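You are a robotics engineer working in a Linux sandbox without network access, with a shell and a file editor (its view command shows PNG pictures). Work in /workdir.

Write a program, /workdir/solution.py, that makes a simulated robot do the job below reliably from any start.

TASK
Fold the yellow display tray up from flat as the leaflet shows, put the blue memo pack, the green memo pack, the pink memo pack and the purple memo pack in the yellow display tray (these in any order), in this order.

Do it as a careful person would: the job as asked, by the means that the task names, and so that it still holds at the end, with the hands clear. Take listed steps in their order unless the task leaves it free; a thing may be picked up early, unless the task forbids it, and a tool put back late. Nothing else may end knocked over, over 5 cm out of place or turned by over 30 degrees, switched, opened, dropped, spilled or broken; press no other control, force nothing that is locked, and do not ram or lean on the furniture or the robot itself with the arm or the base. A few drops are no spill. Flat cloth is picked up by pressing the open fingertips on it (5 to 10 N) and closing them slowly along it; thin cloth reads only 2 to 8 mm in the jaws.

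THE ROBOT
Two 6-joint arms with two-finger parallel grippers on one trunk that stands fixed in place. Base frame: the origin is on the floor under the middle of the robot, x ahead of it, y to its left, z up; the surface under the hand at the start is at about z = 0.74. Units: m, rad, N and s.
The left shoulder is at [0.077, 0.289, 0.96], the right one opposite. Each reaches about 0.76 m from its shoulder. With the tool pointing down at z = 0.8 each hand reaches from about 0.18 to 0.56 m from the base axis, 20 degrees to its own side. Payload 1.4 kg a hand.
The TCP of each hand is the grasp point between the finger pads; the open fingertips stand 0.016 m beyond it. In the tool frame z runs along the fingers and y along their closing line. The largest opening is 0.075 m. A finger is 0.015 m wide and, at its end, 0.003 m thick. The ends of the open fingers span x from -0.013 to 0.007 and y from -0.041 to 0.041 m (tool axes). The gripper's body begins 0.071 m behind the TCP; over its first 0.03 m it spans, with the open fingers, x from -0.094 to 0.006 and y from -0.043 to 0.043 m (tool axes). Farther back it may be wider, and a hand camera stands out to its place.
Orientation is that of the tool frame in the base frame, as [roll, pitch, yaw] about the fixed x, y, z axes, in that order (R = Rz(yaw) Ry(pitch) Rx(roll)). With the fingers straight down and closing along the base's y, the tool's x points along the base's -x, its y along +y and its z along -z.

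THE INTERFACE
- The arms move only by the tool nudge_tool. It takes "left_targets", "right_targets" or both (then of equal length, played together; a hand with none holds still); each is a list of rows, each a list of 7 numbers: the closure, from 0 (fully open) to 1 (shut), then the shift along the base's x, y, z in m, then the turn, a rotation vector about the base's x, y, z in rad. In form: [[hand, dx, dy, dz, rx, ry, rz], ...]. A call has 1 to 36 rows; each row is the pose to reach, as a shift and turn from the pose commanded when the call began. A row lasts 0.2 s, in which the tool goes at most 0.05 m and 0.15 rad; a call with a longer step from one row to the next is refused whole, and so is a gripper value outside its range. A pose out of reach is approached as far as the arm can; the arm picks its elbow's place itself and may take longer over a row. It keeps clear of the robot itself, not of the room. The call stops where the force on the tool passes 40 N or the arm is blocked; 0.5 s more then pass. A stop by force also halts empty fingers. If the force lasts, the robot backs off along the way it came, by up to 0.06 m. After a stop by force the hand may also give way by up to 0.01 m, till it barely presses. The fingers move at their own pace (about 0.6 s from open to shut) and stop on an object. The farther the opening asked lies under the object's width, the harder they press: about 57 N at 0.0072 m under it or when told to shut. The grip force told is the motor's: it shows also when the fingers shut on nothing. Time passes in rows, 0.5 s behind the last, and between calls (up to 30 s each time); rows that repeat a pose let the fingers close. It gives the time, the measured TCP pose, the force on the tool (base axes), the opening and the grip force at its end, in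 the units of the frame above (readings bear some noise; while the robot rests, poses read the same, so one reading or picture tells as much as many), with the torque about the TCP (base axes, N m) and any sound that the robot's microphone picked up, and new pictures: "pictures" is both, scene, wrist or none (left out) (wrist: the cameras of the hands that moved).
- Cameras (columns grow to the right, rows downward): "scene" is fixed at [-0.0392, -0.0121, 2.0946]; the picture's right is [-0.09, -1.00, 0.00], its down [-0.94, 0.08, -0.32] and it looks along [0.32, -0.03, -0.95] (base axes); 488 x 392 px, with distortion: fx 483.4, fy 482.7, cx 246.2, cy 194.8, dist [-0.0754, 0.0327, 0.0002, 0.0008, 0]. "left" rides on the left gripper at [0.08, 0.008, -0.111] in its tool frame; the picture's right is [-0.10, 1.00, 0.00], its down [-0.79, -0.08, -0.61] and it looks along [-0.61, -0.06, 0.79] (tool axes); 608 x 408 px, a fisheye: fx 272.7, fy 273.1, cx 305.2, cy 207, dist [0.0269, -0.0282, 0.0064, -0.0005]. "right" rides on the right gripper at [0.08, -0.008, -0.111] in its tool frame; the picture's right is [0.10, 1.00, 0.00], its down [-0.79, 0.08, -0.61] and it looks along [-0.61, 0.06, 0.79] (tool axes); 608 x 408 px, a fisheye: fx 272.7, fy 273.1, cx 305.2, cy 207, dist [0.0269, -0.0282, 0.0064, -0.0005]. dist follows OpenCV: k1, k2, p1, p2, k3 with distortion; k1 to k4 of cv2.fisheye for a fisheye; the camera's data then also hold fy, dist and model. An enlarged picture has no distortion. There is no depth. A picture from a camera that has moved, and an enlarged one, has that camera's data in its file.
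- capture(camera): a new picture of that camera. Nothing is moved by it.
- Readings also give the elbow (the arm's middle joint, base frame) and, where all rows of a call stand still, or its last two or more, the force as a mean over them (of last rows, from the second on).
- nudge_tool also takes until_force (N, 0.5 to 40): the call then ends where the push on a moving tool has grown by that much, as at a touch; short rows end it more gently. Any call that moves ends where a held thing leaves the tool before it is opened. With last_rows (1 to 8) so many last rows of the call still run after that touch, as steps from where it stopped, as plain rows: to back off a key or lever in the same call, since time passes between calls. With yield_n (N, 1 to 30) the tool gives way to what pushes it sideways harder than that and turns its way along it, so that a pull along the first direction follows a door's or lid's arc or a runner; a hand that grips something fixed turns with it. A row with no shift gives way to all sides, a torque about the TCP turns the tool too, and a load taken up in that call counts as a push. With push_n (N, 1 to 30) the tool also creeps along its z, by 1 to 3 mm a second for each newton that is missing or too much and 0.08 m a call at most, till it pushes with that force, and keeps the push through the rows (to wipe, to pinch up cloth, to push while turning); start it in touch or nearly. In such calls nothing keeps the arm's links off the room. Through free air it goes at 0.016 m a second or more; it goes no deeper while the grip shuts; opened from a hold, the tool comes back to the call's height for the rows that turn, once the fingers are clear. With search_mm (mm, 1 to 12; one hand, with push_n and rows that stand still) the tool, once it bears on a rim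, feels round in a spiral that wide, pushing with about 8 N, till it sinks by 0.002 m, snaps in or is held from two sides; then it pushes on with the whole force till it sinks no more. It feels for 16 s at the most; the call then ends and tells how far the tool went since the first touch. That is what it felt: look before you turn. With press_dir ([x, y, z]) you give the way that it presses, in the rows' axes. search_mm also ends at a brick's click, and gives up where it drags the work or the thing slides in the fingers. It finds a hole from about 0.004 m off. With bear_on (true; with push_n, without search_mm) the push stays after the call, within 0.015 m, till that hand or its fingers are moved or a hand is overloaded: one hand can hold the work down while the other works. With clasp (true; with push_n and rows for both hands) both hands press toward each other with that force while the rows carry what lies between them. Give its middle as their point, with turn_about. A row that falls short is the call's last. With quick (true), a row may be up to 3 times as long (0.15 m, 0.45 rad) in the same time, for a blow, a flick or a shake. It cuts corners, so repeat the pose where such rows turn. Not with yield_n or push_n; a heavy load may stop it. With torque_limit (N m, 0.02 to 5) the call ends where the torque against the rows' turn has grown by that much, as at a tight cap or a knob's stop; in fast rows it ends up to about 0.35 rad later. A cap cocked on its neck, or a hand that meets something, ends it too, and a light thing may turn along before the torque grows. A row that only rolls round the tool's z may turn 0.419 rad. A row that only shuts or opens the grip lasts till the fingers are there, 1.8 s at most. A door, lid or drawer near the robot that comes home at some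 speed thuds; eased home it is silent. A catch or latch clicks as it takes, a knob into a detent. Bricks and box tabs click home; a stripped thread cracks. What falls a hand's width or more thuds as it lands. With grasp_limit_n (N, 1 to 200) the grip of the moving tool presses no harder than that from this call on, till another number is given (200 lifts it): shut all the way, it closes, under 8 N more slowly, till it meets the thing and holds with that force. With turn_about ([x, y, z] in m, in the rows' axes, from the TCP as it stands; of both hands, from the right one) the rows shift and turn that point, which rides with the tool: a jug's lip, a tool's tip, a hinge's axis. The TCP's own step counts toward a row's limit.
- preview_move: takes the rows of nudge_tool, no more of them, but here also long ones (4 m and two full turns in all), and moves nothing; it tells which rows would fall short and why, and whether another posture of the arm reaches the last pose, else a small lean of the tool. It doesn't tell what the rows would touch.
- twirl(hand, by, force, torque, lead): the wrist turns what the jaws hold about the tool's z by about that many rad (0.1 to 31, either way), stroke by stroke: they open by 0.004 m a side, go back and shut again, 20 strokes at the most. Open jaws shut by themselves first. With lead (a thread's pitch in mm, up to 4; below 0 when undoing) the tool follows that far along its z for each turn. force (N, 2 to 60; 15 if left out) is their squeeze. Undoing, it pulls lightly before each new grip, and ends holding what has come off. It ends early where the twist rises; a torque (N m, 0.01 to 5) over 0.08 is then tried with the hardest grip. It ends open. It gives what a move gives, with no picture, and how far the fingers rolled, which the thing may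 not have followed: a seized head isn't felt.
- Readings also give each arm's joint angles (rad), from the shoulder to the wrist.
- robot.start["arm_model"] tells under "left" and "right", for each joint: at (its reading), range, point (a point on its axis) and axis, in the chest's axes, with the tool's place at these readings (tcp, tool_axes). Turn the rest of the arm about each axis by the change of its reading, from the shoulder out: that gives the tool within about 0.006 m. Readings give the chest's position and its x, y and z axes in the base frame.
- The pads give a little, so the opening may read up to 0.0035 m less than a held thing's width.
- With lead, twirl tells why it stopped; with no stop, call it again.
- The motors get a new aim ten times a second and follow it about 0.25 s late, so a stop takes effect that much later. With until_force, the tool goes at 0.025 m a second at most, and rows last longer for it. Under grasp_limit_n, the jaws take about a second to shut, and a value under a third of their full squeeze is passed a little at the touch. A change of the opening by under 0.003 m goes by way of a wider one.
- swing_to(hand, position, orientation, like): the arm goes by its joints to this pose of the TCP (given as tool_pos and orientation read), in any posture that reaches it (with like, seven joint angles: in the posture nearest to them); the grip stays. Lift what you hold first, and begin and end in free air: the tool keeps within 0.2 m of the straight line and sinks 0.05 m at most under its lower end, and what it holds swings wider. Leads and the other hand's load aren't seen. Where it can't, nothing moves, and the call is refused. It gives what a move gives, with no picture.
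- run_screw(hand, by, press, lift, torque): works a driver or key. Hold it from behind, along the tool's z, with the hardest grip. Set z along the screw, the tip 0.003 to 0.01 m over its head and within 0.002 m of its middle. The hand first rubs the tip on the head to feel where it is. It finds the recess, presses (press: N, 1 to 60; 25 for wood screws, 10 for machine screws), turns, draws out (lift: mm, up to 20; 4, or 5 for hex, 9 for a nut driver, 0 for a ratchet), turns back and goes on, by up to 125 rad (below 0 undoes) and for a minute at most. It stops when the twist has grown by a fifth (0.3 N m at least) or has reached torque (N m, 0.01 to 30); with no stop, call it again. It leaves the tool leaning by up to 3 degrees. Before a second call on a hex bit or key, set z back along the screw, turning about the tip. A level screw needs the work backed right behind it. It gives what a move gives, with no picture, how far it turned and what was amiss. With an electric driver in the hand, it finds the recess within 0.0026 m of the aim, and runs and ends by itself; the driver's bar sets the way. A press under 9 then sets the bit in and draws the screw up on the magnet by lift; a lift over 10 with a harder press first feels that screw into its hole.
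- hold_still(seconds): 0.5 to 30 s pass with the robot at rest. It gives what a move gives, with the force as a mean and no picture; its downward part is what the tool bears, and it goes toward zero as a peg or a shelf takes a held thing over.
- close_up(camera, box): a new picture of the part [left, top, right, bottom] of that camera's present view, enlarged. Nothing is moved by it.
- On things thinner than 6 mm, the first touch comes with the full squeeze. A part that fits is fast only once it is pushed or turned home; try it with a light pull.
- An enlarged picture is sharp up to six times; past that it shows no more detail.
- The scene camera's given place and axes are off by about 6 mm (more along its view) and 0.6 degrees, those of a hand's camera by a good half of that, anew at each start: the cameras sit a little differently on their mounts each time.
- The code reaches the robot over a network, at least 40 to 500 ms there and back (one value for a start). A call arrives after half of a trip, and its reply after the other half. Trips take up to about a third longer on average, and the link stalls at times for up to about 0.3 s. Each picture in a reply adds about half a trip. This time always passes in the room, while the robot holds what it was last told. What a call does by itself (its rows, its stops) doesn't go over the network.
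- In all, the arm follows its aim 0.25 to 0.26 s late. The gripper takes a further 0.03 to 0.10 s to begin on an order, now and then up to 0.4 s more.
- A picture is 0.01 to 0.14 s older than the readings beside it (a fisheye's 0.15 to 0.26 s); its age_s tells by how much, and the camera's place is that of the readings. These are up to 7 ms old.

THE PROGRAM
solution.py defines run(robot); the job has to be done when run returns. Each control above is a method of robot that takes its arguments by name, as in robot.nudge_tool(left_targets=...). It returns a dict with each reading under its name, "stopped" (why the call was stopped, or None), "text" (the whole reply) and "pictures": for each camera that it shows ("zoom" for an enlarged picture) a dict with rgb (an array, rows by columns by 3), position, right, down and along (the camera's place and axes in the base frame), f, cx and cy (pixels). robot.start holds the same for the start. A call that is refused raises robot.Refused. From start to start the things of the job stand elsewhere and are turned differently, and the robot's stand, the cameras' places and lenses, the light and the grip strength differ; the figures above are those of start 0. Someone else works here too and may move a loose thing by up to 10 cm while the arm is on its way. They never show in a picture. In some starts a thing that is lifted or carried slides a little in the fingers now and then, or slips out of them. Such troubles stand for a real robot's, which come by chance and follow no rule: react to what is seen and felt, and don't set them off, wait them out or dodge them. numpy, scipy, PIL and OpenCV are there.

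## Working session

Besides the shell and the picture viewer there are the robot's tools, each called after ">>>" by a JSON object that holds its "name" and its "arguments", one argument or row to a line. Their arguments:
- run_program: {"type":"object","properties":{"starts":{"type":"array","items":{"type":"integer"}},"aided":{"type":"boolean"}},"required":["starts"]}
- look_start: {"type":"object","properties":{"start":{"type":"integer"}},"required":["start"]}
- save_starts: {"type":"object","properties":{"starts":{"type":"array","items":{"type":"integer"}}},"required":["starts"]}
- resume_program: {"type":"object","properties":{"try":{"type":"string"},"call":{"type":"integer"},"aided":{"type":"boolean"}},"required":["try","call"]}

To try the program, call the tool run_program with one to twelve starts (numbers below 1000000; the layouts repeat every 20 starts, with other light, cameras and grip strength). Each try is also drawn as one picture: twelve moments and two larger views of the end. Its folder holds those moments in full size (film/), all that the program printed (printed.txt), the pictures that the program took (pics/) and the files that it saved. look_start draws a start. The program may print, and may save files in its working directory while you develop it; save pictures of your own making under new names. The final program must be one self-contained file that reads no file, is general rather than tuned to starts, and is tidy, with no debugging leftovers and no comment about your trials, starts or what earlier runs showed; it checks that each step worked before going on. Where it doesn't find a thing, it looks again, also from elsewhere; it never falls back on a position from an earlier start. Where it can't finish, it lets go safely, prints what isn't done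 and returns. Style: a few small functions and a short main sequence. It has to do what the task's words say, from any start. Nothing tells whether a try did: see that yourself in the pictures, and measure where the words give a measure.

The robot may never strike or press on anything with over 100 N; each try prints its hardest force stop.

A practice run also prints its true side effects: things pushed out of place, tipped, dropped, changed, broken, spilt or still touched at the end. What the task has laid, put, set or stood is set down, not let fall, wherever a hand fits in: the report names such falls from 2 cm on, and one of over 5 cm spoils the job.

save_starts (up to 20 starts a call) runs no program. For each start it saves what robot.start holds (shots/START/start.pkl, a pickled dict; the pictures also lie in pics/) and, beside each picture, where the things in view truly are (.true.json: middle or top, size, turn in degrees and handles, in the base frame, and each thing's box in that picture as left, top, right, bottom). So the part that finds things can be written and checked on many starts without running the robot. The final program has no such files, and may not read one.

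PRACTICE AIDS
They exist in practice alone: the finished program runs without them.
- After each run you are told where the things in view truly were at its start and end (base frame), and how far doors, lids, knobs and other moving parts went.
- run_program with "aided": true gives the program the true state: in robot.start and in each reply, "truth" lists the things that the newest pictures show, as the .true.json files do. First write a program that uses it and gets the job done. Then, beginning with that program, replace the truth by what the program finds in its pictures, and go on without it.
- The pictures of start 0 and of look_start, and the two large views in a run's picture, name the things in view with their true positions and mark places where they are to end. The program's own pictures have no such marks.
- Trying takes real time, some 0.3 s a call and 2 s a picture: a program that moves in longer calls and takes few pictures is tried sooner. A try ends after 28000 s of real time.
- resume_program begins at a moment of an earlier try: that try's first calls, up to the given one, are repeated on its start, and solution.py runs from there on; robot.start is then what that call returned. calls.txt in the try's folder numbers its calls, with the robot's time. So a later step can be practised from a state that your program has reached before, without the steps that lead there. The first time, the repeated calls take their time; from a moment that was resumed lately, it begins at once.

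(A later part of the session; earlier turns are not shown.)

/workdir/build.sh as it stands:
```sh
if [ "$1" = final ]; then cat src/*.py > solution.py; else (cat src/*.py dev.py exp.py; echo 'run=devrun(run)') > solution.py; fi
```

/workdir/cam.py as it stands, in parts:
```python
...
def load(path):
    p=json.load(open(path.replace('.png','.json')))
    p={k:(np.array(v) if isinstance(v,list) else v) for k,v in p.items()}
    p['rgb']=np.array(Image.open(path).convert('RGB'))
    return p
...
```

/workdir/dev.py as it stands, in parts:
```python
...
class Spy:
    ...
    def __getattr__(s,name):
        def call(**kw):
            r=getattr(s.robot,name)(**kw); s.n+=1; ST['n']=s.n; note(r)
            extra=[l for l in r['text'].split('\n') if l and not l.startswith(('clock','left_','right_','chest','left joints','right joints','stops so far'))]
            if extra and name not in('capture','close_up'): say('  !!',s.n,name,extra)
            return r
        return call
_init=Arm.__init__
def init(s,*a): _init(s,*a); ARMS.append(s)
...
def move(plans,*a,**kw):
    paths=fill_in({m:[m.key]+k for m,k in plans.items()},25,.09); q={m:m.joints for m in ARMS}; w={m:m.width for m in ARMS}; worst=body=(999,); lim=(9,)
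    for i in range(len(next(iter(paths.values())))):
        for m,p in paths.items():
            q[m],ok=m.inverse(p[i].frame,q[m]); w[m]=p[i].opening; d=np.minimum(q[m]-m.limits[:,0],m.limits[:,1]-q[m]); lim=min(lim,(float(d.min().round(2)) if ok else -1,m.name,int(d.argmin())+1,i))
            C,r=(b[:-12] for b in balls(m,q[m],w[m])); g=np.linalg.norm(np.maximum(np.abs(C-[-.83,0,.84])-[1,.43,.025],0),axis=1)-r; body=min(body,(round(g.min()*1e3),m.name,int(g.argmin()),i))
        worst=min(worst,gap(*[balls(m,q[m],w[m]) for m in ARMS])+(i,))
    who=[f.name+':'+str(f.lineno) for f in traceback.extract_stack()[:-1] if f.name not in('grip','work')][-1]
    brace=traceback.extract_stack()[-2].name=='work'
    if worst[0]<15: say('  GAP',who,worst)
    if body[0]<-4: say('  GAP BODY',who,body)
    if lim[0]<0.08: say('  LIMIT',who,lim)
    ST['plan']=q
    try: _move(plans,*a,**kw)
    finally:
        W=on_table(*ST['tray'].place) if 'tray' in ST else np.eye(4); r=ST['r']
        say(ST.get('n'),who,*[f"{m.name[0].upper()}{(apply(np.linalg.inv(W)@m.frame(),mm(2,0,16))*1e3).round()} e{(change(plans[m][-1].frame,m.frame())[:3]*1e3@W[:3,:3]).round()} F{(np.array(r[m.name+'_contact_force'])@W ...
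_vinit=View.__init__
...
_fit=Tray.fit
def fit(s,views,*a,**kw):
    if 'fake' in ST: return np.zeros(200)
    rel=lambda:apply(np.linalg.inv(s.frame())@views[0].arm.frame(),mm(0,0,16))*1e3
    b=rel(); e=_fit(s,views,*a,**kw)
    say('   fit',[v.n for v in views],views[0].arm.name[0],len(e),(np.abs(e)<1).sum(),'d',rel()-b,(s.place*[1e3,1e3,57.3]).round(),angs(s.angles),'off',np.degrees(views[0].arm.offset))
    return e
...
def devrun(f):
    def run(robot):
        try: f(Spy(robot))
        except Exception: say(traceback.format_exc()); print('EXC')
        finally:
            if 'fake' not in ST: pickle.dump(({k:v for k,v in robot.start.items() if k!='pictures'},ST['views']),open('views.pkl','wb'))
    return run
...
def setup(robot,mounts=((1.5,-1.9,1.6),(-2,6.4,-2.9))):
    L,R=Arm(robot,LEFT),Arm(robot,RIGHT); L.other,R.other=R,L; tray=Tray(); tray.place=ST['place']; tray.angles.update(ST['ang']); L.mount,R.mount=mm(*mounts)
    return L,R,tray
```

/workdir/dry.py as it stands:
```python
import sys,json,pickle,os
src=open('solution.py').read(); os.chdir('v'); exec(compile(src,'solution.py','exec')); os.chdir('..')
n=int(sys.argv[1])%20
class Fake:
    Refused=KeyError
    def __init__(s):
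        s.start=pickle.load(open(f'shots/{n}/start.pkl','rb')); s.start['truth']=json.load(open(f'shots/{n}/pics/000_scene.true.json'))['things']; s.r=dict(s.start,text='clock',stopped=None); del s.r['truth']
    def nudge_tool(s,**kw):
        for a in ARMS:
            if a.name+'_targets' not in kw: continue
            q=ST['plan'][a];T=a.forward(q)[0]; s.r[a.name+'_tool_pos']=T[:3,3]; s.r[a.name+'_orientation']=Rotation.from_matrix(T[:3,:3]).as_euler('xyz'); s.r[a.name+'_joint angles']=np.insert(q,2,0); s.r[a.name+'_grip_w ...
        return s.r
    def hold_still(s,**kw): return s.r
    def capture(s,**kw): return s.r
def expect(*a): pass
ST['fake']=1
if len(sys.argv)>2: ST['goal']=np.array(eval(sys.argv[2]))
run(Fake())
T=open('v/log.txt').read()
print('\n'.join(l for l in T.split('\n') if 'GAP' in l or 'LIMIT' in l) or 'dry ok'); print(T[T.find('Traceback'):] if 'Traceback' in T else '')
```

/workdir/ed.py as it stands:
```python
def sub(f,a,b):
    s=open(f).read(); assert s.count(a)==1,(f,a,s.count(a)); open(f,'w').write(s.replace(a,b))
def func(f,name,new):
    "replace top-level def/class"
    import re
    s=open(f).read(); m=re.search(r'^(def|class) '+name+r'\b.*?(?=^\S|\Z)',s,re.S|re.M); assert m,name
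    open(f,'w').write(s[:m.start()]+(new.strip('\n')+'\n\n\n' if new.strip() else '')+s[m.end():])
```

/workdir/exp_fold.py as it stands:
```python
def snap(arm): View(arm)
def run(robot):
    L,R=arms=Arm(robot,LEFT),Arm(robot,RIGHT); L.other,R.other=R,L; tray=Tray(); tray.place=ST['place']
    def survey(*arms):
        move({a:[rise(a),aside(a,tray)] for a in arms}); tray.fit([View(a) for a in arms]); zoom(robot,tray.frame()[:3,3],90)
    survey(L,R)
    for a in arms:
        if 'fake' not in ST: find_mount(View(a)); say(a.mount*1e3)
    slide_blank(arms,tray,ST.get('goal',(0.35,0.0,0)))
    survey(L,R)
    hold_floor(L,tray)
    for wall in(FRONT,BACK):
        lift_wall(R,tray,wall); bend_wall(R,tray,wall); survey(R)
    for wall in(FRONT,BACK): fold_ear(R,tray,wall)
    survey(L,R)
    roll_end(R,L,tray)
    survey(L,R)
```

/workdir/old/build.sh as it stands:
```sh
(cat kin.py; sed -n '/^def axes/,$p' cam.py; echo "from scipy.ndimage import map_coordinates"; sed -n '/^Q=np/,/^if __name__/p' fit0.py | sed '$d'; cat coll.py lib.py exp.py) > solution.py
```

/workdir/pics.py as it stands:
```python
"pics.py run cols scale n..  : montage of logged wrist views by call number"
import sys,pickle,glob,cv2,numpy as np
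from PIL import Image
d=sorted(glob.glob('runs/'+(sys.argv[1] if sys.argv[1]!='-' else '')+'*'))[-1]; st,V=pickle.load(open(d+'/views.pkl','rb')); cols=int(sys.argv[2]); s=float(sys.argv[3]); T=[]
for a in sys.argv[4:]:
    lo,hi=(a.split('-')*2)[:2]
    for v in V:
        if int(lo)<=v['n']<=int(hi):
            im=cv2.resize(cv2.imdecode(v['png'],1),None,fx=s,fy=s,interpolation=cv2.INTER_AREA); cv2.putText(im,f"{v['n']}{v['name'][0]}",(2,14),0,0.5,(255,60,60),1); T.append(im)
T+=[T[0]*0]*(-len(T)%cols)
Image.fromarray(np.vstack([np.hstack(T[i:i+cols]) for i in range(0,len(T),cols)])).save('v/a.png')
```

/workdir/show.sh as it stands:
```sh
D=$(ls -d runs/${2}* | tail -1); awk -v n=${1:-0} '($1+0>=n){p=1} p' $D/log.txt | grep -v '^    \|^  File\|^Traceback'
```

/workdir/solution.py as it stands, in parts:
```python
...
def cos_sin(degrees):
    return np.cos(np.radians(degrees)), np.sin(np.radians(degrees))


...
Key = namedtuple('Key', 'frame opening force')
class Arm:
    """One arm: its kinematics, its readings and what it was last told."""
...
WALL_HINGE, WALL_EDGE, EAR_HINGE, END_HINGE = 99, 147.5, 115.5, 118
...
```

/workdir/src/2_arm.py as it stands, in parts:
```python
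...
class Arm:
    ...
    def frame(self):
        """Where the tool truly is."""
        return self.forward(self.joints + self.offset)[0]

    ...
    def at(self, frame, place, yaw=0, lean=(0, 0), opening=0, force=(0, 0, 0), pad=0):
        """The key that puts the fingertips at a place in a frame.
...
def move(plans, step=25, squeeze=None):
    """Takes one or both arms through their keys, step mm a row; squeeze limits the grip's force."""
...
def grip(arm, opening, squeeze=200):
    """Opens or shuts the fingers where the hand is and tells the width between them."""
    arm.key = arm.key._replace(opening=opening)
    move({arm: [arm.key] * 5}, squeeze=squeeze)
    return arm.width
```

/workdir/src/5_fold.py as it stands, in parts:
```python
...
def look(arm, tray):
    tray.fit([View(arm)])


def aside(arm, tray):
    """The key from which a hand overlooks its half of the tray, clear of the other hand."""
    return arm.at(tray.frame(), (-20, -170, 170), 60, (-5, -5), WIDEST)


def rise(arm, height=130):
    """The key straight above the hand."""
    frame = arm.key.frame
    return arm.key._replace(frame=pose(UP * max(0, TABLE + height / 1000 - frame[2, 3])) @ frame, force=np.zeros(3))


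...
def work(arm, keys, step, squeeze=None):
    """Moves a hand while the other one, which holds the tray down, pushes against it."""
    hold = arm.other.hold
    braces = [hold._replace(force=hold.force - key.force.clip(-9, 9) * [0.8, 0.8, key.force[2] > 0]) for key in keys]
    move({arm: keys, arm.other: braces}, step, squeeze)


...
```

```bash
cd /workdir && sh show.sh 36 | head -5 | cut -c1-200; sh show.sh 88 | sed 's/lfe=-1[0-9] //' | cut -c1-200; python3 pics.py - 4 0.5 90-129
```

```text
36 crank:514 R[-37 -43 36] e[2 -3 -0] F[-9 -3 4] w75.0 T[362 -5 1] fw=124
37 crank:514 R[-33 -43 31] e[-0 -3 1] F[-9 -3 8] w75.0 T[362 -5 1] fw=136 rfe=-2 lfe=-2
38 bend_wall:540 R[-47 -39 36] e[-7 1 0] F[2 3 0] w75.0 T[362 -4 1] fw=115 rfe=-14 lfe=-14
39 bend_wall:542 R[-78 -42 100] e[-0 -1 -1] F[0 0 -4] w75.0 T[362 -4 1] fw=84 rfe=-14 lfe=-14
40 survey:734 R[-22 -172 169] e[-1 -2 -1] F[-4 -2 -2] w75.0 T[362 -5 1] fw=84 rfe=-14 lfe=-14
88 fold_ear:577 R[43 -104 99] e[-1 -1 -1] F[-0 -0 -2] w0.0 T[348 1 0] fw=79 rfe=82 bw=89 rbe=83
89 survey:734 R[-20 -172 170] e[-0 -2 -0] F[5 3 1] w75.0 T[348 1 0] fw=79 rfe=82 bw=89 rbe=83
   fit [90] r 196 168 d [0.6 -3.3 0.2] [344 -0 -0] fw=75 rfe=82 bw=88 rbe=82 off [-0.2 -0.3 -0.1 1.2 1.8 2 ]
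91 raise_flap:590 R[50 -222 47] e[-0 -1 -1] F[1 -0 2] w40.0 T[348 1 0] fw=79 rfe=82 bw=89 rbe=83
   fit [92] r 146 138 d [-2 1.3 -0.8] [346 -2 -0] fw=77 rfe=82 bw=89 rbe=82 off [0 -0.3 -0.1 1.2 2.2 1.7]
93 raise_flap:592 R[50 -221 20] e[0 -0 -0] F[0 0 2] w40.0 L[101 60 44] e[-2 3 -3] F[0 -1 -2] w2.4 T[348 3 -1] z15 t8 fw=79 rfe=82 bw=81 rbe=83
94 raise_flap:593 R[46 -192 29] e[-4 -4 -5] F[4 -2 -4] w40.0 T[349 3 -1] z15 t8 fw=79 rfe=82 rO=4 rT=2 bw=81 rbe=83
95 raise_flap:594 R[46 -83 94] e[-4 0 1] F[-6 -6 1] w40.2 T[339 6 0] z1 t0 fw=79 rfe=91 rO=91 rT=10 rI=8 bw=87 rbe=90
96 raise_flap:595 R[48 -204 131] e[-1 -0 -2] F[-0 1 -2] w40.0 T[339 6 0] fw=79 rfe=82 rO=46 bw=87 rbe=85
97 roll_flap:612 R[-0 -233 51] e[-0 -2 -2] F[0 1 2] w61.9 T[339 6 0] fw=79 rfe=82 rO=45 bw=87 rbe=85
   fit [98] r 157 145 d [8.3 -0.3 0.4] [341 -2 -1] fw=75 rfe=82 rO=50 bw=88 rbe=84 off [-0.2 -0.3 -0.3 0.9 2.2 2.4]
99 roll_flap:615 R[0 -205 55] e[0 1 2] F[4 -2 -2] w61.9 T[339 6 0] fw=79 rfe=82 rO=50 bw=87 rbe=86
101 roll_flap:615 R[-0 -184 66] e[-0 2 -1] F[-1 -1 -3] w61.9 T[339 6 0] z1 t0 fw=79 rfe=83 rO=63 rT=2 bw=87 rbe=87
103 roll_flap:615 R[-1 -161 74] e[-1 2 -1] F[1 -2 -4] w61.9 T[339 6 0] z1 t0 fw=79 rfe=87 rO=77 rT=2 rI=2 bw=87 rbe=88
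105 roll_flap:615 R[-1 -138 74] e[-1 2 -1] F[-5 -3 1] w61.8 T[339 6 0] fw=79 rfe=90 rO=90 rT=5 rI=4 bw=87 rbe=90
107 roll_flap:615 R[-1 -127 71] e[-1 -3 1] F[-4 -5 4] w61.8 T[339 6 0] fw=79 rfe=92 rO=91 rT=14 rI=12 bw=87 rbe=94
109 roll_flap:615 R[-1 -116 64] e[-1 -1 1] F[-4 -5 5] w61.9 T[339 6 0] fw=79 rfe=94 rO=91 rT=36 rI=13 bw=87 rbe=97
111 roll_flap:615 R[-1 -109 54] e[-1 -0 -0] F[-4 -3 6] w58.8 T[339 6 0] fw=82 rfe=95 rO=91 rT=60 rI=13 bw=87 rbe=97
113 roll_flap:615 R[-1 -105 43] e[-1 -0 -3] F[-3 -2 5] w50.1 T[339 6 -1] fw=85 rfe=92 rO=90 rT=88 rI=11 bw=87 rbe=90
115 roll_flap:615 R[-1 -102 39] e[-1 0 2] F[-4 -3 7] w42.3 T[339 6 -1] fw=86 rfe=91 rO=90 rT=99 rI=13 bw=87 rbe=90
117 roll_flap:615 R[-1 -100 36] e[-0 4 8] F[-3 -3 8] w34.3 T[339 6 0] fw=86 rfe=91 rO=90 rT=100 rI=22 bw=87 rbe=90
119 roll_flap:615 R[1 -105 33] e[1 4 13] F[-1 1 10] w23.6 T[339 6 0] fw=86 rfe=90 rO=90 rT=100 rI=39 bw=87 rbe=90
121 roll_flap:615 R[1 -109 33] e[1 5 15] F[1 2 15] w15.4 T[339 6 0] fw=86 rfe=90 rO=89 rT=98 rI=60 bw=87 rbe=90
123 roll_flap:617 R[0 -108 33] e[0 7 15] F[2 1 16] w15.4 T[339 6 0] fw=86 rfe=90 rO=89 rT=98 rI=60 bw=87 rbe=90
125 roll_flap:619 R[2 -110 19] e[2 5 2] F[0 3 4] w40.5 T[339 6 0] fw=86 rfe=90 rO=88 rT=98 rI=52 bw=87 rbe=90
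126 roll_flap:620 R[-2 -116 112] e[-2 -1 -2] F[-0 -0 -2] w40.4 T[340 5 0] fw=86 rfe=84 rO=52 rT=57 rI=32 bw=87 rbe=86
127 survey:734 R[-22 -171 169] e[-2 -1 -1] F[3 3 0] w72.5 T[340 5 0] fw=86 rfe=84 rO=52 rT=57 rI=32 bw=87 rbe=86
   fit [128] r 205 149 d [-1.2 12.4 -1.8] [340 -14 -0] fw=78 rfe=83 rO=90 rT=90 rI=90 bw=90 rbe=87 off [0.3 0.1 -0.2 1.2 2.6 2.5]
```

View /workdir/v/a.png

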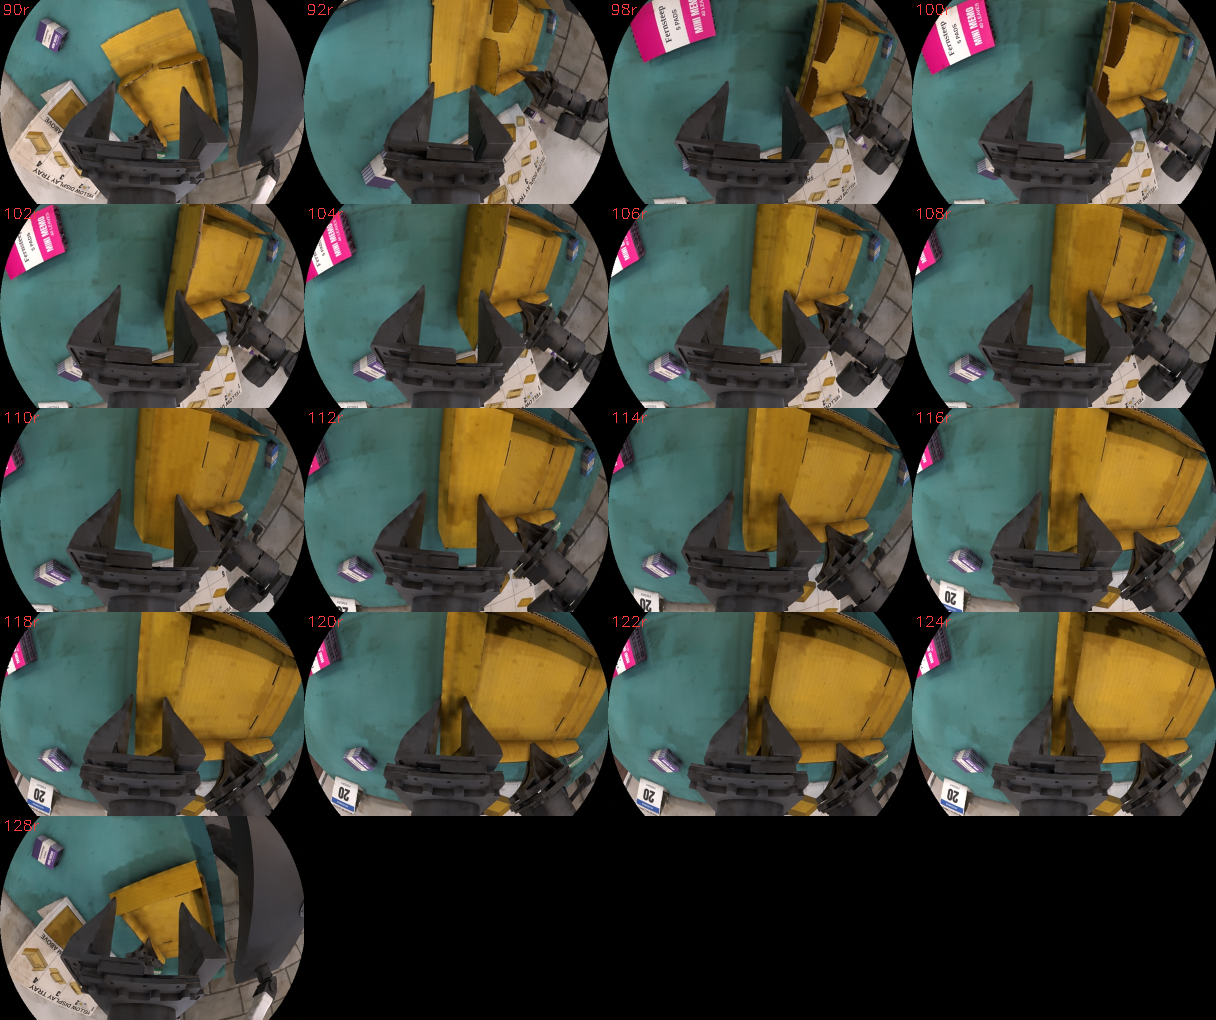

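```bash
cd /workdir && cp exp.py exp_fold.py && sed -n 124,127p runs/040*/calls.txt | cut -c1-150; cat > exp.py <<'EOF'
def run(robot):
    L,R,tray=setup(robot); arms=L,R
    R.offset=np.radians([-0.2,-0.3,-0.3,0.9,2.2,2.4]); tray.place=np.array([.341,-.002,-0.017])
    for w in (32,26,20,15,10,0):
        move({R:[R.at(tray.frame(),(0,-114,16),0,(0,0),w)]*3},5,200)
    snap(R); grip(R,30); grip(R,50); snap(R)
EOF
sh build.sh
```

```text
124 273.2 s capture
125 275.7 s nudge_tool
126 278.7 s nudge_tool
127 282.6 s nudge_tool
```

>>> {"name": "resume_program", "arguments": {
  "try": "040_start10",
  "call": 125,
  "aided": true
}}

```text
start 10: the program ran to its end; ended at 286 s after 8 calls; force stops 1, the hardest at 40 N; side effects: display back is still touched; display right side is still touched; display right inner is still touched; picture: runs/041_start10/film.png
truly, at the start (base frame, m): yellow display tray middle [0.407, -0.028, 0.741], turned -75.0 degrees; blue memo pack middle [0.265, 0.334, 0.754], turned 126.0 degrees; yellow display tray inside top [0.411, -0.027, 0.743], turned -75.0 degrees; green memo pack middle [0.515, 0.284, 0.754], turned 143.0 degrees; pink memo pack middle [0.274, -0.313, 0.754], turned -170.0 degrees; purple memo pack middle [0.532, -0.32, 0.754], turned -156.0 degrees; yellow display tray front wall middle [0.288, -0.06, 0.741], turned to 0.0 degrees (shut 90.0, open 0.0); yellow display tray right front ear middle [0.331, -0.214, 0.741], turned to 0.0 degrees (shut 90.0, open 0.0); yellow display tray left front ear middle [0.249, 0.095, 0.741], turned to 0.0 degrees (shut 90.0, open 0.0); yellow display tray right outer wall middle [0.444, -0.166, 0.741], turned to 0.0 degrees (shut 90.0,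 open 0.0); yellow display tray right wall top middle [0.451, -0.192, 0.741], turned to 0.0 degrees (shut 90.0, open 0.0); yellow display tray left outer wall middle [0.371, 0.109, 0.741], turned to 0.0 degrees (shut 90.0, open 0.0); yellow display tray left wall top middle [0.364, 0.136, 0.741], turned to 0.0 degrees (shut 90.0, open 0.0); yellow display tray right inner wall middle [0.458, -0.218, 0.741], turned to 0.0 degrees (shut 90.0, open 0.0); yellow display tray left inner wall middle [0.357, 0.162, 0.741], turned to 0.0 degrees (shut 90.0, open 0.0); yellow display tray back wall middle [0.526, 0.004, 0.741], turned to 0.0 degrees (shut 90.0, open 0.0)
truly, at the end (base frame, m): yellow display tray middle [0.341, 0.004, 0.741], turned -90.0 degrees; yellow display tray inside top [0.345, 0.004, 0.743], turned -90.0 degrees; green memo pack middle [0.515, 0.284, 0.754], turned 143.0 degrees; pink memo pack middle [0.274, -0.313, 0.754], turned -170.0 degrees; purple memo pack middle [0.532, -0.32, 0.754], turned -156.0 degrees; yellow display tray right outer wall middle [0.341, -0.115, 0.766], turned to 89.5 degrees (shut 90.0, open 0.0); yellow display tray right inner wall middle [0.341, -0.108, 0.767], turned to 100.1 degrees (shut 90.0, open 0.0); yellow display tray right wall top middle [0.341, -0.111, 0.79], turned to 78.9 degrees (shut 90.0, open 0.0); yellow display tray right back ear middle [0.396, -0.111, 0.766], turned to 89.7 degrees (shut 90.0, open 0.0); yellow display tray right front ear middle [0.285, -0.111, 0.768], turned to 89.7 degrees (shut 90.0, open 0.0); yellow display tray back wall middle [0.441, 0.004, 0.766], turned to 87.4 degrees (shut 90.0, open 0.0); yellow display tray left back ear middle [0.441, 0.164, 0.764], turned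 to -0.0 degrees (shut 90.0, open 0.0); yellow display tray left outer wall middle [0.341, 0.146, 0.742], turned to 0.4 degrees (shut 90.0, open 0.0); yellow display tray left wall top middle [0.341, 0.174, 0.742], turned to -0.0 degrees (shut 90.0, open 0.0); yellow display tray front wall middle [0.24, 0.004, 0.766], turned to 85.5 degrees (shut 90.0, open 0.0); yellow display tray left inner wall middle [0.341, 0.201, 0.742], turned to -0.0 degrees (shut 90.0, open 0.0)
truly, parts that move: yellow display tray front wall turns from 90 (shut) to 0 (open) degrees: 0 at the start, 0 to 135.6 on the way, 85.5 at the end; yellow display tray right front ear turns from 90 (shut) to 0 (open) degrees: 0 at the start, -13.7 to 150.7 on the way, 89.7 at the end; yellow display tray left front ear turns from 90 (shut) to 0 (open) degrees: 0 at the start, -13.7 to 0.1 on the way, -13.7 at the end; yellow display tray right outer wall turns from 90 (shut) to 0 (open) degrees: 0 at the start, 0 to 90.9 on the way, 89.5 at the end; yellow display tray right wall top turns from 90 (shut) to 0 (open) degrees: 0 at the start, -0.2 to 99.6 on the way, 78.9 at the end; yellow display tray left outer wall turns from 90 (shut) to 0 (open) degrees: 0 at the start, 0 to 0.5 on the way, 0.4 at the end; yellow display tray left wall top turns from 90 (shut) to 0 (open) degrees: 0 at the start, 0 to 0 on the way, -0 at the end; yellow display tray right inner wall turns from 90 (shut) to 0 (open) degrees: 0 at the start, 0 to 103.8 on the way, 100.1 at the end
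EXC
```

```bash
cd /workdir && sh show.sh | cut -c1-200
```

```text
4 run:735 R[2 -109 12] e[2 4 -4] F[1 2 5] w31.9 T[340 5 0] fw=86 rfe=90 rO=89 rT=98 rI=61 bw=87 rbe=90
5 run:735 R[3 -108 13] e[3 6 -3] F[3 4 2] w26.2 T[341 4 0] fw=86 rfe=90 rO=89 rT=98 rI=61 bw=87 rbe=90
6 run:735 R[4 -108 13] e[4 6 -3] F[-1 1 -0] w22.3 T[341 3 0] z1 t0 fw=86 rfe=90 rO=89 rT=93 rI=68 bw=87 rbe=90
7 run:735 R[3 -110 14] e[3 3 -2] F[0 1 -1] w16.2 T[341 4 0] fw=86 rfe=90 rO=89 rT=76 rI=93 bw=87 rbe=90
  !! 8 nudge_tool ['stopped in row 3 (right hand): the held thing left the tool; the commanded pose is now the measured one']
8 run:735 R[4 -112 14] e[4 1 -2] F[0 -0 -1] w13.0 T[341 4 0] fw=86 rfe=90 rO=90 rT=75 rI=104 bw=87 rbe=90
<run_path>.Trouble: stopped in row 3 (right hand): the held thing left the tool; the commanded pose is now the measured one
```

```bash
cd /workdir && cat > v/e.py <<'EOF'
from ed import *
f='src/2_arm.py'
sub(f,"""r'row (\\d+) \\((\\w+) hand\\): the force'""","""r'row (\\d+) \\((\\w+) hand\\): the (force|held thing)'""")
EOF
PYTHONPATH=. python3 v/e.py; grep '!!' runs/040*/log.txt; cat > exp.py <<'EOF'
def run(robot):
    L,R,tray=setup(robot); arms=L,R
    R.offset=np.radians([-0.2,-0.3,-0.3,0.9,2.2,2.4]); tray.place=np.array([.341,-.002,-0.017])
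    for w in (32,0):
        move({R:[R.at(tray.frame(),(0,-111,17),0,(0,0),w)]*3},5,200)
    snap(R); grip(R,20); grip(R,50); move({R:[rise(R)]},12); snap(R); grip(L,40); move({L:[rise(L)]},12); snap(L)
    move({a:[rise(a),aside(a,tray)] for a in arms}); snap(L); snap(R)
EOF
sh build.sh
```

```text
  !! 47 nudge_tool ['stopped in row 6 (right hand): the force on the tool passed its limit at 40 N (the readings are from after the stop); the commanded pose is now the measured one']
```

>>> {"name": "resume_program", "arguments": {
  "try": "040_start10",
  "call": 125,
  "aided": true
}}

```text
start 10: the program ran to its end; ended at 307 s after 16 calls; force stops 0; side effects: none; picture: runs/042_start10/film.png
truly, at the start (base frame, m): yellow display tray middle [0.407, -0.028, 0.741], turned -75.0 degrees; blue memo pack middle [0.265, 0.334, 0.754], turned 126.0 degrees; yellow display tray inside top [0.411, -0.027, 0.743], turned -75.0 degrees; green memo pack middle [0.515, 0.284, 0.754], turned 143.0 degrees; pink memo pack middle [0.274, -0.313, 0.754], turned -170.0 degrees; purple memo pack middle [0.532, -0.32, 0.754], turned -156.0 degrees; yellow display tray front wall middle [0.288, -0.06, 0.741], turned to 0.0 degrees (shut 90.0, open 0.0); yellow display tray right front ear middle [0.331, -0.214, 0.741], turned to 0.0 degrees (shut 90.0, open 0.0); yellow display tray left front ear middle [0.249, 0.095, 0.741], turned to 0.0 degrees (shut 90.0, open 0.0); yellow display tray right outer wall middle [0.444, -0.166, 0.741], turned to 0.0 degrees (shut 90.0, open 0.0); yellow display tray right wall top middle [0.451, -0.192, 0.741], turned to 0.0 degrees (shut 90.0, open 0.0); yellow display tray left outer wall middle [0.371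, 0.109, 0.741], turned to 0.0 degrees (shut 90.0, open 0.0); yellow display tray left wall top middle [0.364, 0.136, 0.741], turned to 0.0 degrees (shut 90.0, open 0.0); yellow display tray right inner wall middle [0.458, -0.218, 0.741], turned to 0.0 degrees (shut 90.0, open 0.0); yellow display tray left inner wall middle [0.357, 0.162, 0.741], turned to 0.0 degrees (shut 90.0, open 0.0); yellow display tray back wall middle [0.526, 0.004, 0.741], turned to 0.0 degrees (shut 90.0, open 0.0)
truly, at the end (base frame, m): yellow display tray middle [0.341, 0.004, 0.741], turned -90.0 degrees; blue memo pack middle [0.265, 0.334, 0.754], turned 126.0 degrees; yellow display tray inside top [0.345, 0.004, 0.743], turned -90.0 degrees; green memo pack middle [0.515, 0.284, 0.754], turned 143.0 degrees; pink memo pack middle [0.274, -0.313, 0.754], turned -170.0 degrees; purple memo pack middle [0.532, -0.32, 0.754], turned -156.0 degrees; yellow display tray right wall top middle [0.341, -0.111, 0.791], turned to 69.9 degrees (shut 90.0, open 0.0); yellow display tray right outer wall middle [0.341, -0.114, 0.766], turned to 89.7 degrees (shut 90.0, open 0.0); yellow display tray right inner wall middle [0.341, -0.107, 0.768], turned to 107.7 degrees (shut 90.0, open 0.0); yellow display tray left wall top middle [0.342, 0.174, 0.742], turned to -0.0 degrees (shut 90.0, open 0.0); yellow display tray left inner wall middle [0.342, 0.201, 0.742], turned to -0.0 degrees (shut 90.0, open 0.0); yellow display tray left outer wall middle [0.341, 0.147, 0.742], turned to 0.4 degrees (shut 90.0, open 0.0); yellow display tray left front ear middle [0.231, 0.163, 0.763], turned to -12.3 degrees (shut 90.0, open 0.0); yellow display tray left back ear middle [0.443, 0.164, 0.764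], turned to -0.0 degrees (shut 90.0, open 0.0); yellow display tray front wall middle [0.24, 0.005, 0.766], turned to 85.7 degrees (shut 90.0, open 0.0); yellow display tray back wall middle [0.442, 0.004, 0.766], turned to 84.9 degrees (shut 90.0, open 0.0)
truly, parts that move: yellow display tray front wall turns from 90 (shut) to 0 (open) degrees: 0 at the start, 0 to 86.2 on the way, 85.7 at the end; yellow display tray right front ear turns from 90 (shut) to 0 (open) degrees: 0 at the start, 0 to 89.8 on the way, 89.7 at the end; yellow display tray left front ear turns from 90 (shut) to 0 (open) degrees: 0 at the start, -12.3 to 0 on the way, -12.3 at the end; yellow display tray right outer wall turns from 90 (shut) to 0 (open) degrees: 0 at the start, 0 to 90 on the way, 89.7 at the end; yellow display tray right wall top turns from 90 (shut) to 0 (open) degrees: 0 at the start, 0 to 97.9 on the way, 69.9 at the end; yellow display tray left outer wall turns from 90 (shut) to 0 (open) degrees: 0 at the start, 0 to 0.4 on the way, 0.4 at the end; yellow display tray left wall top turns from 90 (shut) to 0 (open) degrees: 0 at the start, 0 to 0 on the way, -0 at the end; yellow display tray right inner wall turns from 90 (shut) to 0 (open) degrees: 0 at the start, 0 to 110 on the way, 107.7 at the end
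```

```bash
cd /workdir && sh show.sh | cut -c1-200; python3 pics.py - 2 0.9 0-200
```

```text
4 run:735 R[3 -108 12] e[2 2 -5] F[-3 -1 4] w31.9 T[340 5 0] fw=86 rfe=90 rO=89 rT=98 rI=60 bw=87 rbe=90
5 run:735 R[4 -113 14] e[4 -2 -3] F[1 1 -1] w8.9 T[341 4 0] fw=86 rfe=90 rO=90 rT=70 rI=110 bw=87 rbe=90
7 run:736 R[-1 -116 12] e[-1 -4 -5] F[4 3 -0] w19.9 T[341 4 0] fw=86 rfe=90 rO=90 rT=70 rI=109 bw=87 rbe=90
8 run:736 R[-2 -116 12] e[-2 -5 -5] F[-2 -1 -1] w49.9 T[341 4 0] fw=86 rfe=90 rO=90 rT=70 rI=108 bw=87 rbe=90
9 run:736 R[-9 -122 101] e[-9 -10 -13] F[-1 -0 -3] w49.9 T[341 4 0] fw=86 rfe=90 rO=90 rT=70 rI=108 bw=87 rbe=90
11 run:736 L[103 64 10] e[4 2 -1] F[-1 -0 0] w40.4 T[341 4 0] fw=86 rfe=90 rO=90 rT=70 rI=108 bw=85 rbe=90
12 run:736 L[98 65 103] e[-1 3 -11] F[-1 0 -2] w40.4 T[341 4 0] fw=86 rfe=90 rO=90 rT=70 rI=108 bw=85 rbe=90
14 run:737 L[-15 179 158] e[5 9 -12] F[5 -3 -0] w72.5 R[-24 -185 158] e[-5 -14 -12] F[3 2 1] w75.0 T[341 4 0] fw=86 rfe=90 lfe=-12 rO=90 rT=70 rI=108 bw=85 rbe=90
```

View /workdir/v/a.png

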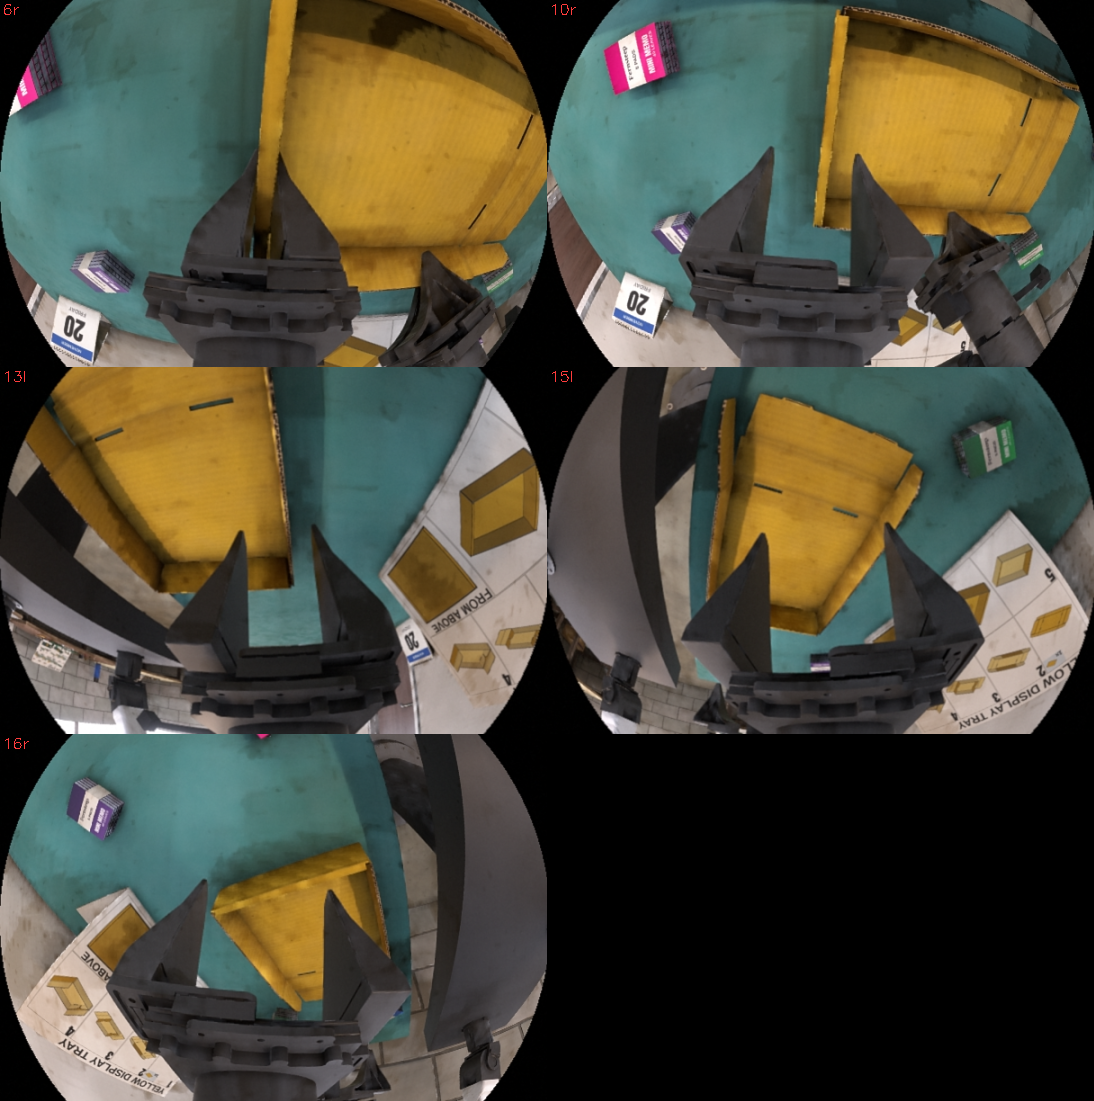

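```bash
cd /workdir
cat > exp.py <<'EOF'
def run(robot):
    L,R,tray=setup(robot); arms=L,R
    R.offset=np.radians([-0.2,-0.3,-0.3,0.9,2.2,2.4]); tray.place=np.array([.341,-.002,-0.017])
    k=lambda z,w,f=0,v=-108:R.at(tray.frame(),(0,v,z),0,(0,0),w,(0,0,-f))
    for w in (32,0):
        move({R:[k(24,w)]*7},5,15)
    for f in (6,12,18): move({R:[k(14,0,f)]*3},5,15)
    move({R:[k(18,0)]},5)
    snap(R); grip(R,20); grip(R,50); move({R:[rise(R)]},12); snap(R)
    move({R:[k(75,0)]},12); snap(R)
    for f in (0,5,10,20): move({R:[k(58,0,f)]*2},5)
    snap(R);move({R:[k(95,0)]},12)
EOF
sh build.sh
```

```text
(no output)
```

>>> {"name": "resume_program", "arguments": {
  "try": "040_start10",
  "call": 125,
  "aided": true
}}

```text
start 10: the program ran to its end; ended at 316 s after 22 calls; force stops 0; side effects: display back is still touched; picture: runs/043_start10/film.png
truly, at the start (base frame, m): yellow display tray middle [0.407, -0.028, 0.741], turned -75.0 degrees; blue memo pack middle [0.265, 0.334, 0.754], turned 126.0 degrees; yellow display tray inside top [0.411, -0.027, 0.743], turned -75.0 degrees; green memo pack middle [0.515, 0.284, 0.754], turned 143.0 degrees; pink memo pack middle [0.274, -0.313, 0.754], turned -170.0 degrees; purple memo pack middle [0.532, -0.32, 0.754], turned -156.0 degrees; yellow display tray front wall middle [0.288, -0.06, 0.741], turned to 0.0 degrees (shut 90.0, open 0.0); yellow display tray right front ear middle [0.331, -0.214, 0.741], turned to 0.0 degrees (shut 90.0, open 0.0); yellow display tray left front ear middle [0.249, 0.095, 0.741], turned to 0.0 degrees (shut 90.0, open 0.0); yellow display tray right outer wall middle [0.444, -0.166, 0.741], turned to 0.0 degrees (shut 90.0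, open 0.0); yellow display tray right wall top middle [0.451, -0.192, 0.741], turned to 0.0 degrees (shut 90.0, open 0.0); yellow display tray left outer wall middle [0.371, 0.109, 0.741], turned to 0.0 degrees (shut 90.0, open 0.0); yellow display tray left wall top middle [0.364, 0.136, 0.741], turned to 0.0 degrees (shut 90.0, open 0.0); yellow display tray right inner wall middle [0.458, -0.218, 0.741], turned to 0.0 degrees (shut 90.0, open 0.0); yellow display tray left inner wall middle [0.357, 0.162, 0.741], turned to 0.0 degrees (shut 90.0, open 0.0); yellow display tray back wall middle [0.526, 0.004, 0.741], turned to 0.0 degrees (shut 90.0, open 0.0)
truly, at the end (base frame, m): yellow display tray middle [0.343, 0.006, 0.741], turned -90.0 degrees; blue memo pack middle [0.265, 0.334, 0.754], turned 126.0 degrees; yellow display tray inside top [0.347, 0.006, 0.743], turned -90.0 degrees; green memo pack middle [0.515, 0.284, 0.754], turned 143.0 degrees; pink memo pack middle [0.274, -0.313, 0.754], turned -170.0 degrees; purple memo pack middle [0.532, -0.32, 0.754], turned -156.0 degrees; yellow display tray right inner wall middle [0.343, -0.126, 0.798], turned to 36.8 degrees (shut 90.0, open 0.0); yellow display tray back wall middle [0.443, 0.006, 0.766], turned to 88.0 degrees (shut 90.0, open 0.0); yellow display tray right wall top middle [0.343, -0.145, 0.78], turned to 57.2 degrees (shut 90.0, open 0.0); yellow display tray right outer wall middle [0.343, -0.129, 0.759], turned to 46.7 degrees (shut 90.0, open 0.0); yellow display tray right front ear middle [0.286, -0.115, 0.769], turned to 82.7 degrees (shut 90.0, open 0.0); yellow display tray right back ear middle [0.398, -0.112, 0.766], turned to 86.2 degrees (shut 90.0, open 0.0); yellow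 display tray left back ear middle [0.443, 0.166, 0.764], turned to -0.0 degrees (shut 90.0, open 0.0); yellow display tray left outer wall middle [0.343, 0.148, 0.742], turned to 0.9 degrees (shut 90.0, open 0.0); yellow display tray left wall top middle [0.343, 0.176, 0.742], turned to -0.1 degrees (shut 90.0, open 0.0); yellow display tray front wall middle [0.242, 0.006, 0.766], turned to 84.3 degrees (shut 90.0, open 0.0)
truly, parts that move: yellow display tray front wall turns from 90 (shut) to 0 (open) degrees: 0 at the start, 0 to 87.2 on the way, 84.3 at the end; yellow display tray right front ear turns from 90 (shut) to 0 (open) degrees: 0 at the start, 0 to 89.6 on the way, 82.7 at the end; yellow display tray left front ear turns from 90 (shut) to 0 (open) degrees: 0 at the start, 0 to 0 on the way, 0 at the end; yellow display tray right outer wall turns from 90 (shut) to 0 (open) degrees: 0 at the start, 0 to 88.7 on the way, 46.7 at the end; yellow display tray right wall top turns from 90 (shut) to 0 (open) degrees: 0 at the start, 0 to 97.8 on the way, 57.2 at the end; yellow display tray left outer wall turns from 90 (shut) to 0 (open) degrees: 0 at the start, 0 to 1 on the way, 0.9 at the end; yellow display tray left wall top turns from 90 (shut) to 0 (open) degrees: 0 at the start, -0.1 to 0 on the way, -0.1 at the end; yellow display tray right inner wall turns from 90 (shut) to 0 (open) degrees: 0 at the start, 0 to 64.3 on the way, 36.8 at the end
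```

```bash
cd /workdir && sh show.sh | cut -c1-200
```

```text
4 run:736 R[3 -107 20] e[3 1 -4] F[-0 1 -0] w32.1 T[340 5 0] fw=86 rfe=90 rO=89 rT=98 rI=56 bw=87 rbe=90
5 run:736 R[4 -107 20] e[4 1 -4] F[-2 -1 0] w21.5 T[341 4 0] z1 t0 fw=86 rfe=90 rO=89 rT=96 rI=62 bw=87 rbe=90
6 run:737 R[5 -107 17] e[5 0 3] F[-1 -1 20] w21.3 T[341 4 0] fw=86 rfe=90 rO=89 rT=96 rI=63 bw=87 rbe=90
7 run:737 R[4 -107 17] e[3 1 3] F[-2 -1 25] w21.3 T[341 4 0] fw=86 rfe=90 rO=89 rT=96 rI=63 bw=87 rbe=90
8 run:737 R[4 -107 16] e[4 1 2] F[-1 -3 27] w21.5 T[341 4 0] fw=86 rfe=90 rO=89 rT=96 rI=63 bw=87 rbe=90
9 run:738 R[4 -106 19] e[4 2 1] F[-1 -0 2] w21.5 T[341 4 0] fw=86 rfe=90 rO=89 rT=96 rI=64 bw=87 rbe=90
11 run:739 R[3 -106 18] e[3 2 -0] F[2 0 11] w21.3 T[341 4 0] fw=86 rfe=90 rO=89 rT=95 rI=64 bw=87 rbe=90
12 run:739 R[-2 -114 8] e[-2 -6 -10] F[0 2 3] w50.4 T[341 4 0] fw=86 rfe=90 rO=89 rT=97 rI=59 bw=87 rbe=90
13 run:739 R[-12 -114 101] e[-11 -6 -13] F[-0 -0 -3] w49.6 T[343 5 0] z1 t0 fw=84 rfe=84 rO=52 rT=51 rI=36 bw=88 rbe=86
15 run:740 R[-10 -118 65] e[-9 -10 -10] F[-1 0 3] w0.0 T[343 6 0] fw=84 rfe=83 rO=49 rT=61 rI=38 bw=88 rbe=86
17 run:741 R[-8 -115 54] e[-8 -7 -4] F[-1 0 6] w0.0 T[343 6 0] fw=86 rfe=84 rO=45 rT=73 rI=45 bw=88 rbe=86
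18 run:741 R[-7 -115 54] e[-7 -7 -4] F[-1 1 3] w0.0 T[343 6 0] fw=86 rfe=84 rO=45 rT=74 rI=45 bw=88 rbe=86
19 run:741 R[-7 -116 54] e[-7 -8 -4] F[-1 -0 5] w0.0 T[343 6 0] fw=86 rfe=84 rO=45 rT=74 rI=45 bw=88 rbe=86
20 run:741 R[-8 -115 51] e[-7 -7 -7] F[-1 -1 15] w0.0 T[343 6 0] fw=87 rfe=85 rO=44 rT=76 rI=46 bw=88 rbe=86
22 run:742 R[-9 -118 82] e[-8 -9 -13] F[1 1 -2] w0.0 T[343 6 0] fw=84 rfe=83 rO=47 rT=57 rI=37 bw=88 rbe=86
```

```bash
cd /workdir && tail -3 runs/042*/calls.txt; cat > v/e.py <<'EOF'
from ed import *
f='dev.py'
sub(f,"""            r=getattr(s.robot,name)(**kw); s.n+=1""","""            r=getattr(s.robot,name)(**kw); s.n+=1""")
sub(f,"""    finally:
        W=on_table""","""    finally:
        keep()
        W=on_table""")
sub(f,"""e=_fit(s,views,*a,**kw)
""","""e=_fit(s,views,*a,**kw); keep()
""")
sub(f,"""_init=Arm.__init__""","""def keep():
    t=ST.get('tray'); ST.setdefault('states',{})[ST.get('n')]=pickle.dumps(([{k:(tuple(v) if isinstance(v,Key) else v) for k,v in vars(a).items() if k in('offset','mount','hold','key','way','commanded')} for a in ARMS],t and dict(vars(t))))
_init=Arm.__init__""")
sub(f,"""open('views.pkl','wb'))""","""open('views.pkl','wb')); pickle.dump(ST.get('states'),open('states.pkl','wb'))""")
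sub(f,"s.n=0;","s.n=RESUME[0];")
sub(f,"""    return L,R,tray""","""    if RESUME[1]:
        A,t=pickle.loads(RESUME[1]); vars(tray).update(t)
        for a,d in zip((L,R),A): vars(a).update({k:Key(*v) if isinstance(v,tuple) else v for k,v in d.items()})
    return L,R,tray""")
EOF
PYTHONPATH=. python3 v/e.py
cat > build.sh <<'EOF'
# sh build.sh | final | RUN CALL (embeds the program state of that moment for resume_program)
if [ "$1" = final ]; then cat src/*.py > solution.py; else (cat src/*.py dev.py exp.py; echo 'run=devrun(run)'
if [ -n "$1" ]; then python3 -c "
import pickle,glob
S=pickle.load(open(glob.glob('runs/$1*')[0]+'/states.pkl','rb')); print('RESUME=',($2,S[max(n for n in S if n<=$2)]))"; else echo 'RESUME=(0,None)'; fi) > solution.py; fi
EOF
cat > v/e.py <<'EOF'
from ed import *
f='src/5_fold.py'
func(f,'roll_flap','''
def roll_flap(arm, tray):
    """Pushes a raised flap upright, rolls it over the ears and squeezes it till its tabs are at their slots."""
    def key(inward, z, opening, lean=0, force=(0, 0), pad=0):
        return arm.at(tray.frame(), (0, inward - END_HINGE, z), 0, (0, -lean), opening, (0, *force), pad)

    def on_face(angle, push=1, back=0, height=0):
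        outer = np.interp(angle, [start, start + 105 - bent[0]], [bent[0], 90])
        top = min(angle - max(bent[2], min(angle - outer, 26) / 2), outer + 98)
        out, z = np.array(cos_sin(np.array([outer, top, angle, angle - 90]))) @ [48, 7, 35, 1.5]
        opening, lean = np.interp(angle, [160, 190, 230], [62, 54, 40]), np.interp(angle, [140, 230], [25, 0])
        cos, sin = cos_sin(min(angle, 180))
        return key(-out - back, z + 1.5 + height, opening, lean, (3 * push * sin, 4 * push * cos), 1)

    bent = [tray.angles[name, arm.side] for name in ('outer', 'top', 'inner')]
    start = sum(bent)
    move({arm: [on_face(start, 0, 25, 50), on_face(start, 0, 25)]}, 15)
    look(arm, tray)
    for angle in np.linspace(start, 225, 8):
        work(arm, [on_face(angle)], 6)
    work(arm, [key(9, 14, 38)], 6)
    snap(arm)
    for opening in (30, 22, 16, 12, 9, 7):
        work(arm, [key(np.interp(opening, [10, 30], [4, 8]), 14, opening)] * 2, 5, 200)
    work(arm, [key(4, 14, 14), key(4, 14, 40), key(4, 80, 40), key(5, 80, 0)], 8)
    tray.angles.update({(name, arm.side): 90 for name in ('outer', 'top', 'inner')})
    look(arm, tray)
    for press in (0, 5, 10, 20):
        move({arm: [key(5, 50, 0, 0, (0, -press))]}, 6)
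    snap(arm)
    move({arm: [key(5, 50, 0), key(5, 100, 0)]}, 8)
''')
EOF
PYTHONPATH=. python3 v/e.py; cp exp_fold.py exp.py; sh build.sh; python3 dry.py 10
```

```text
139 305.5 s nudge_tool
140 305.9 s capture
141 306.4 s capture
  GAP BODY bend_wall:534 (-5, 'right', 5, 8)
```

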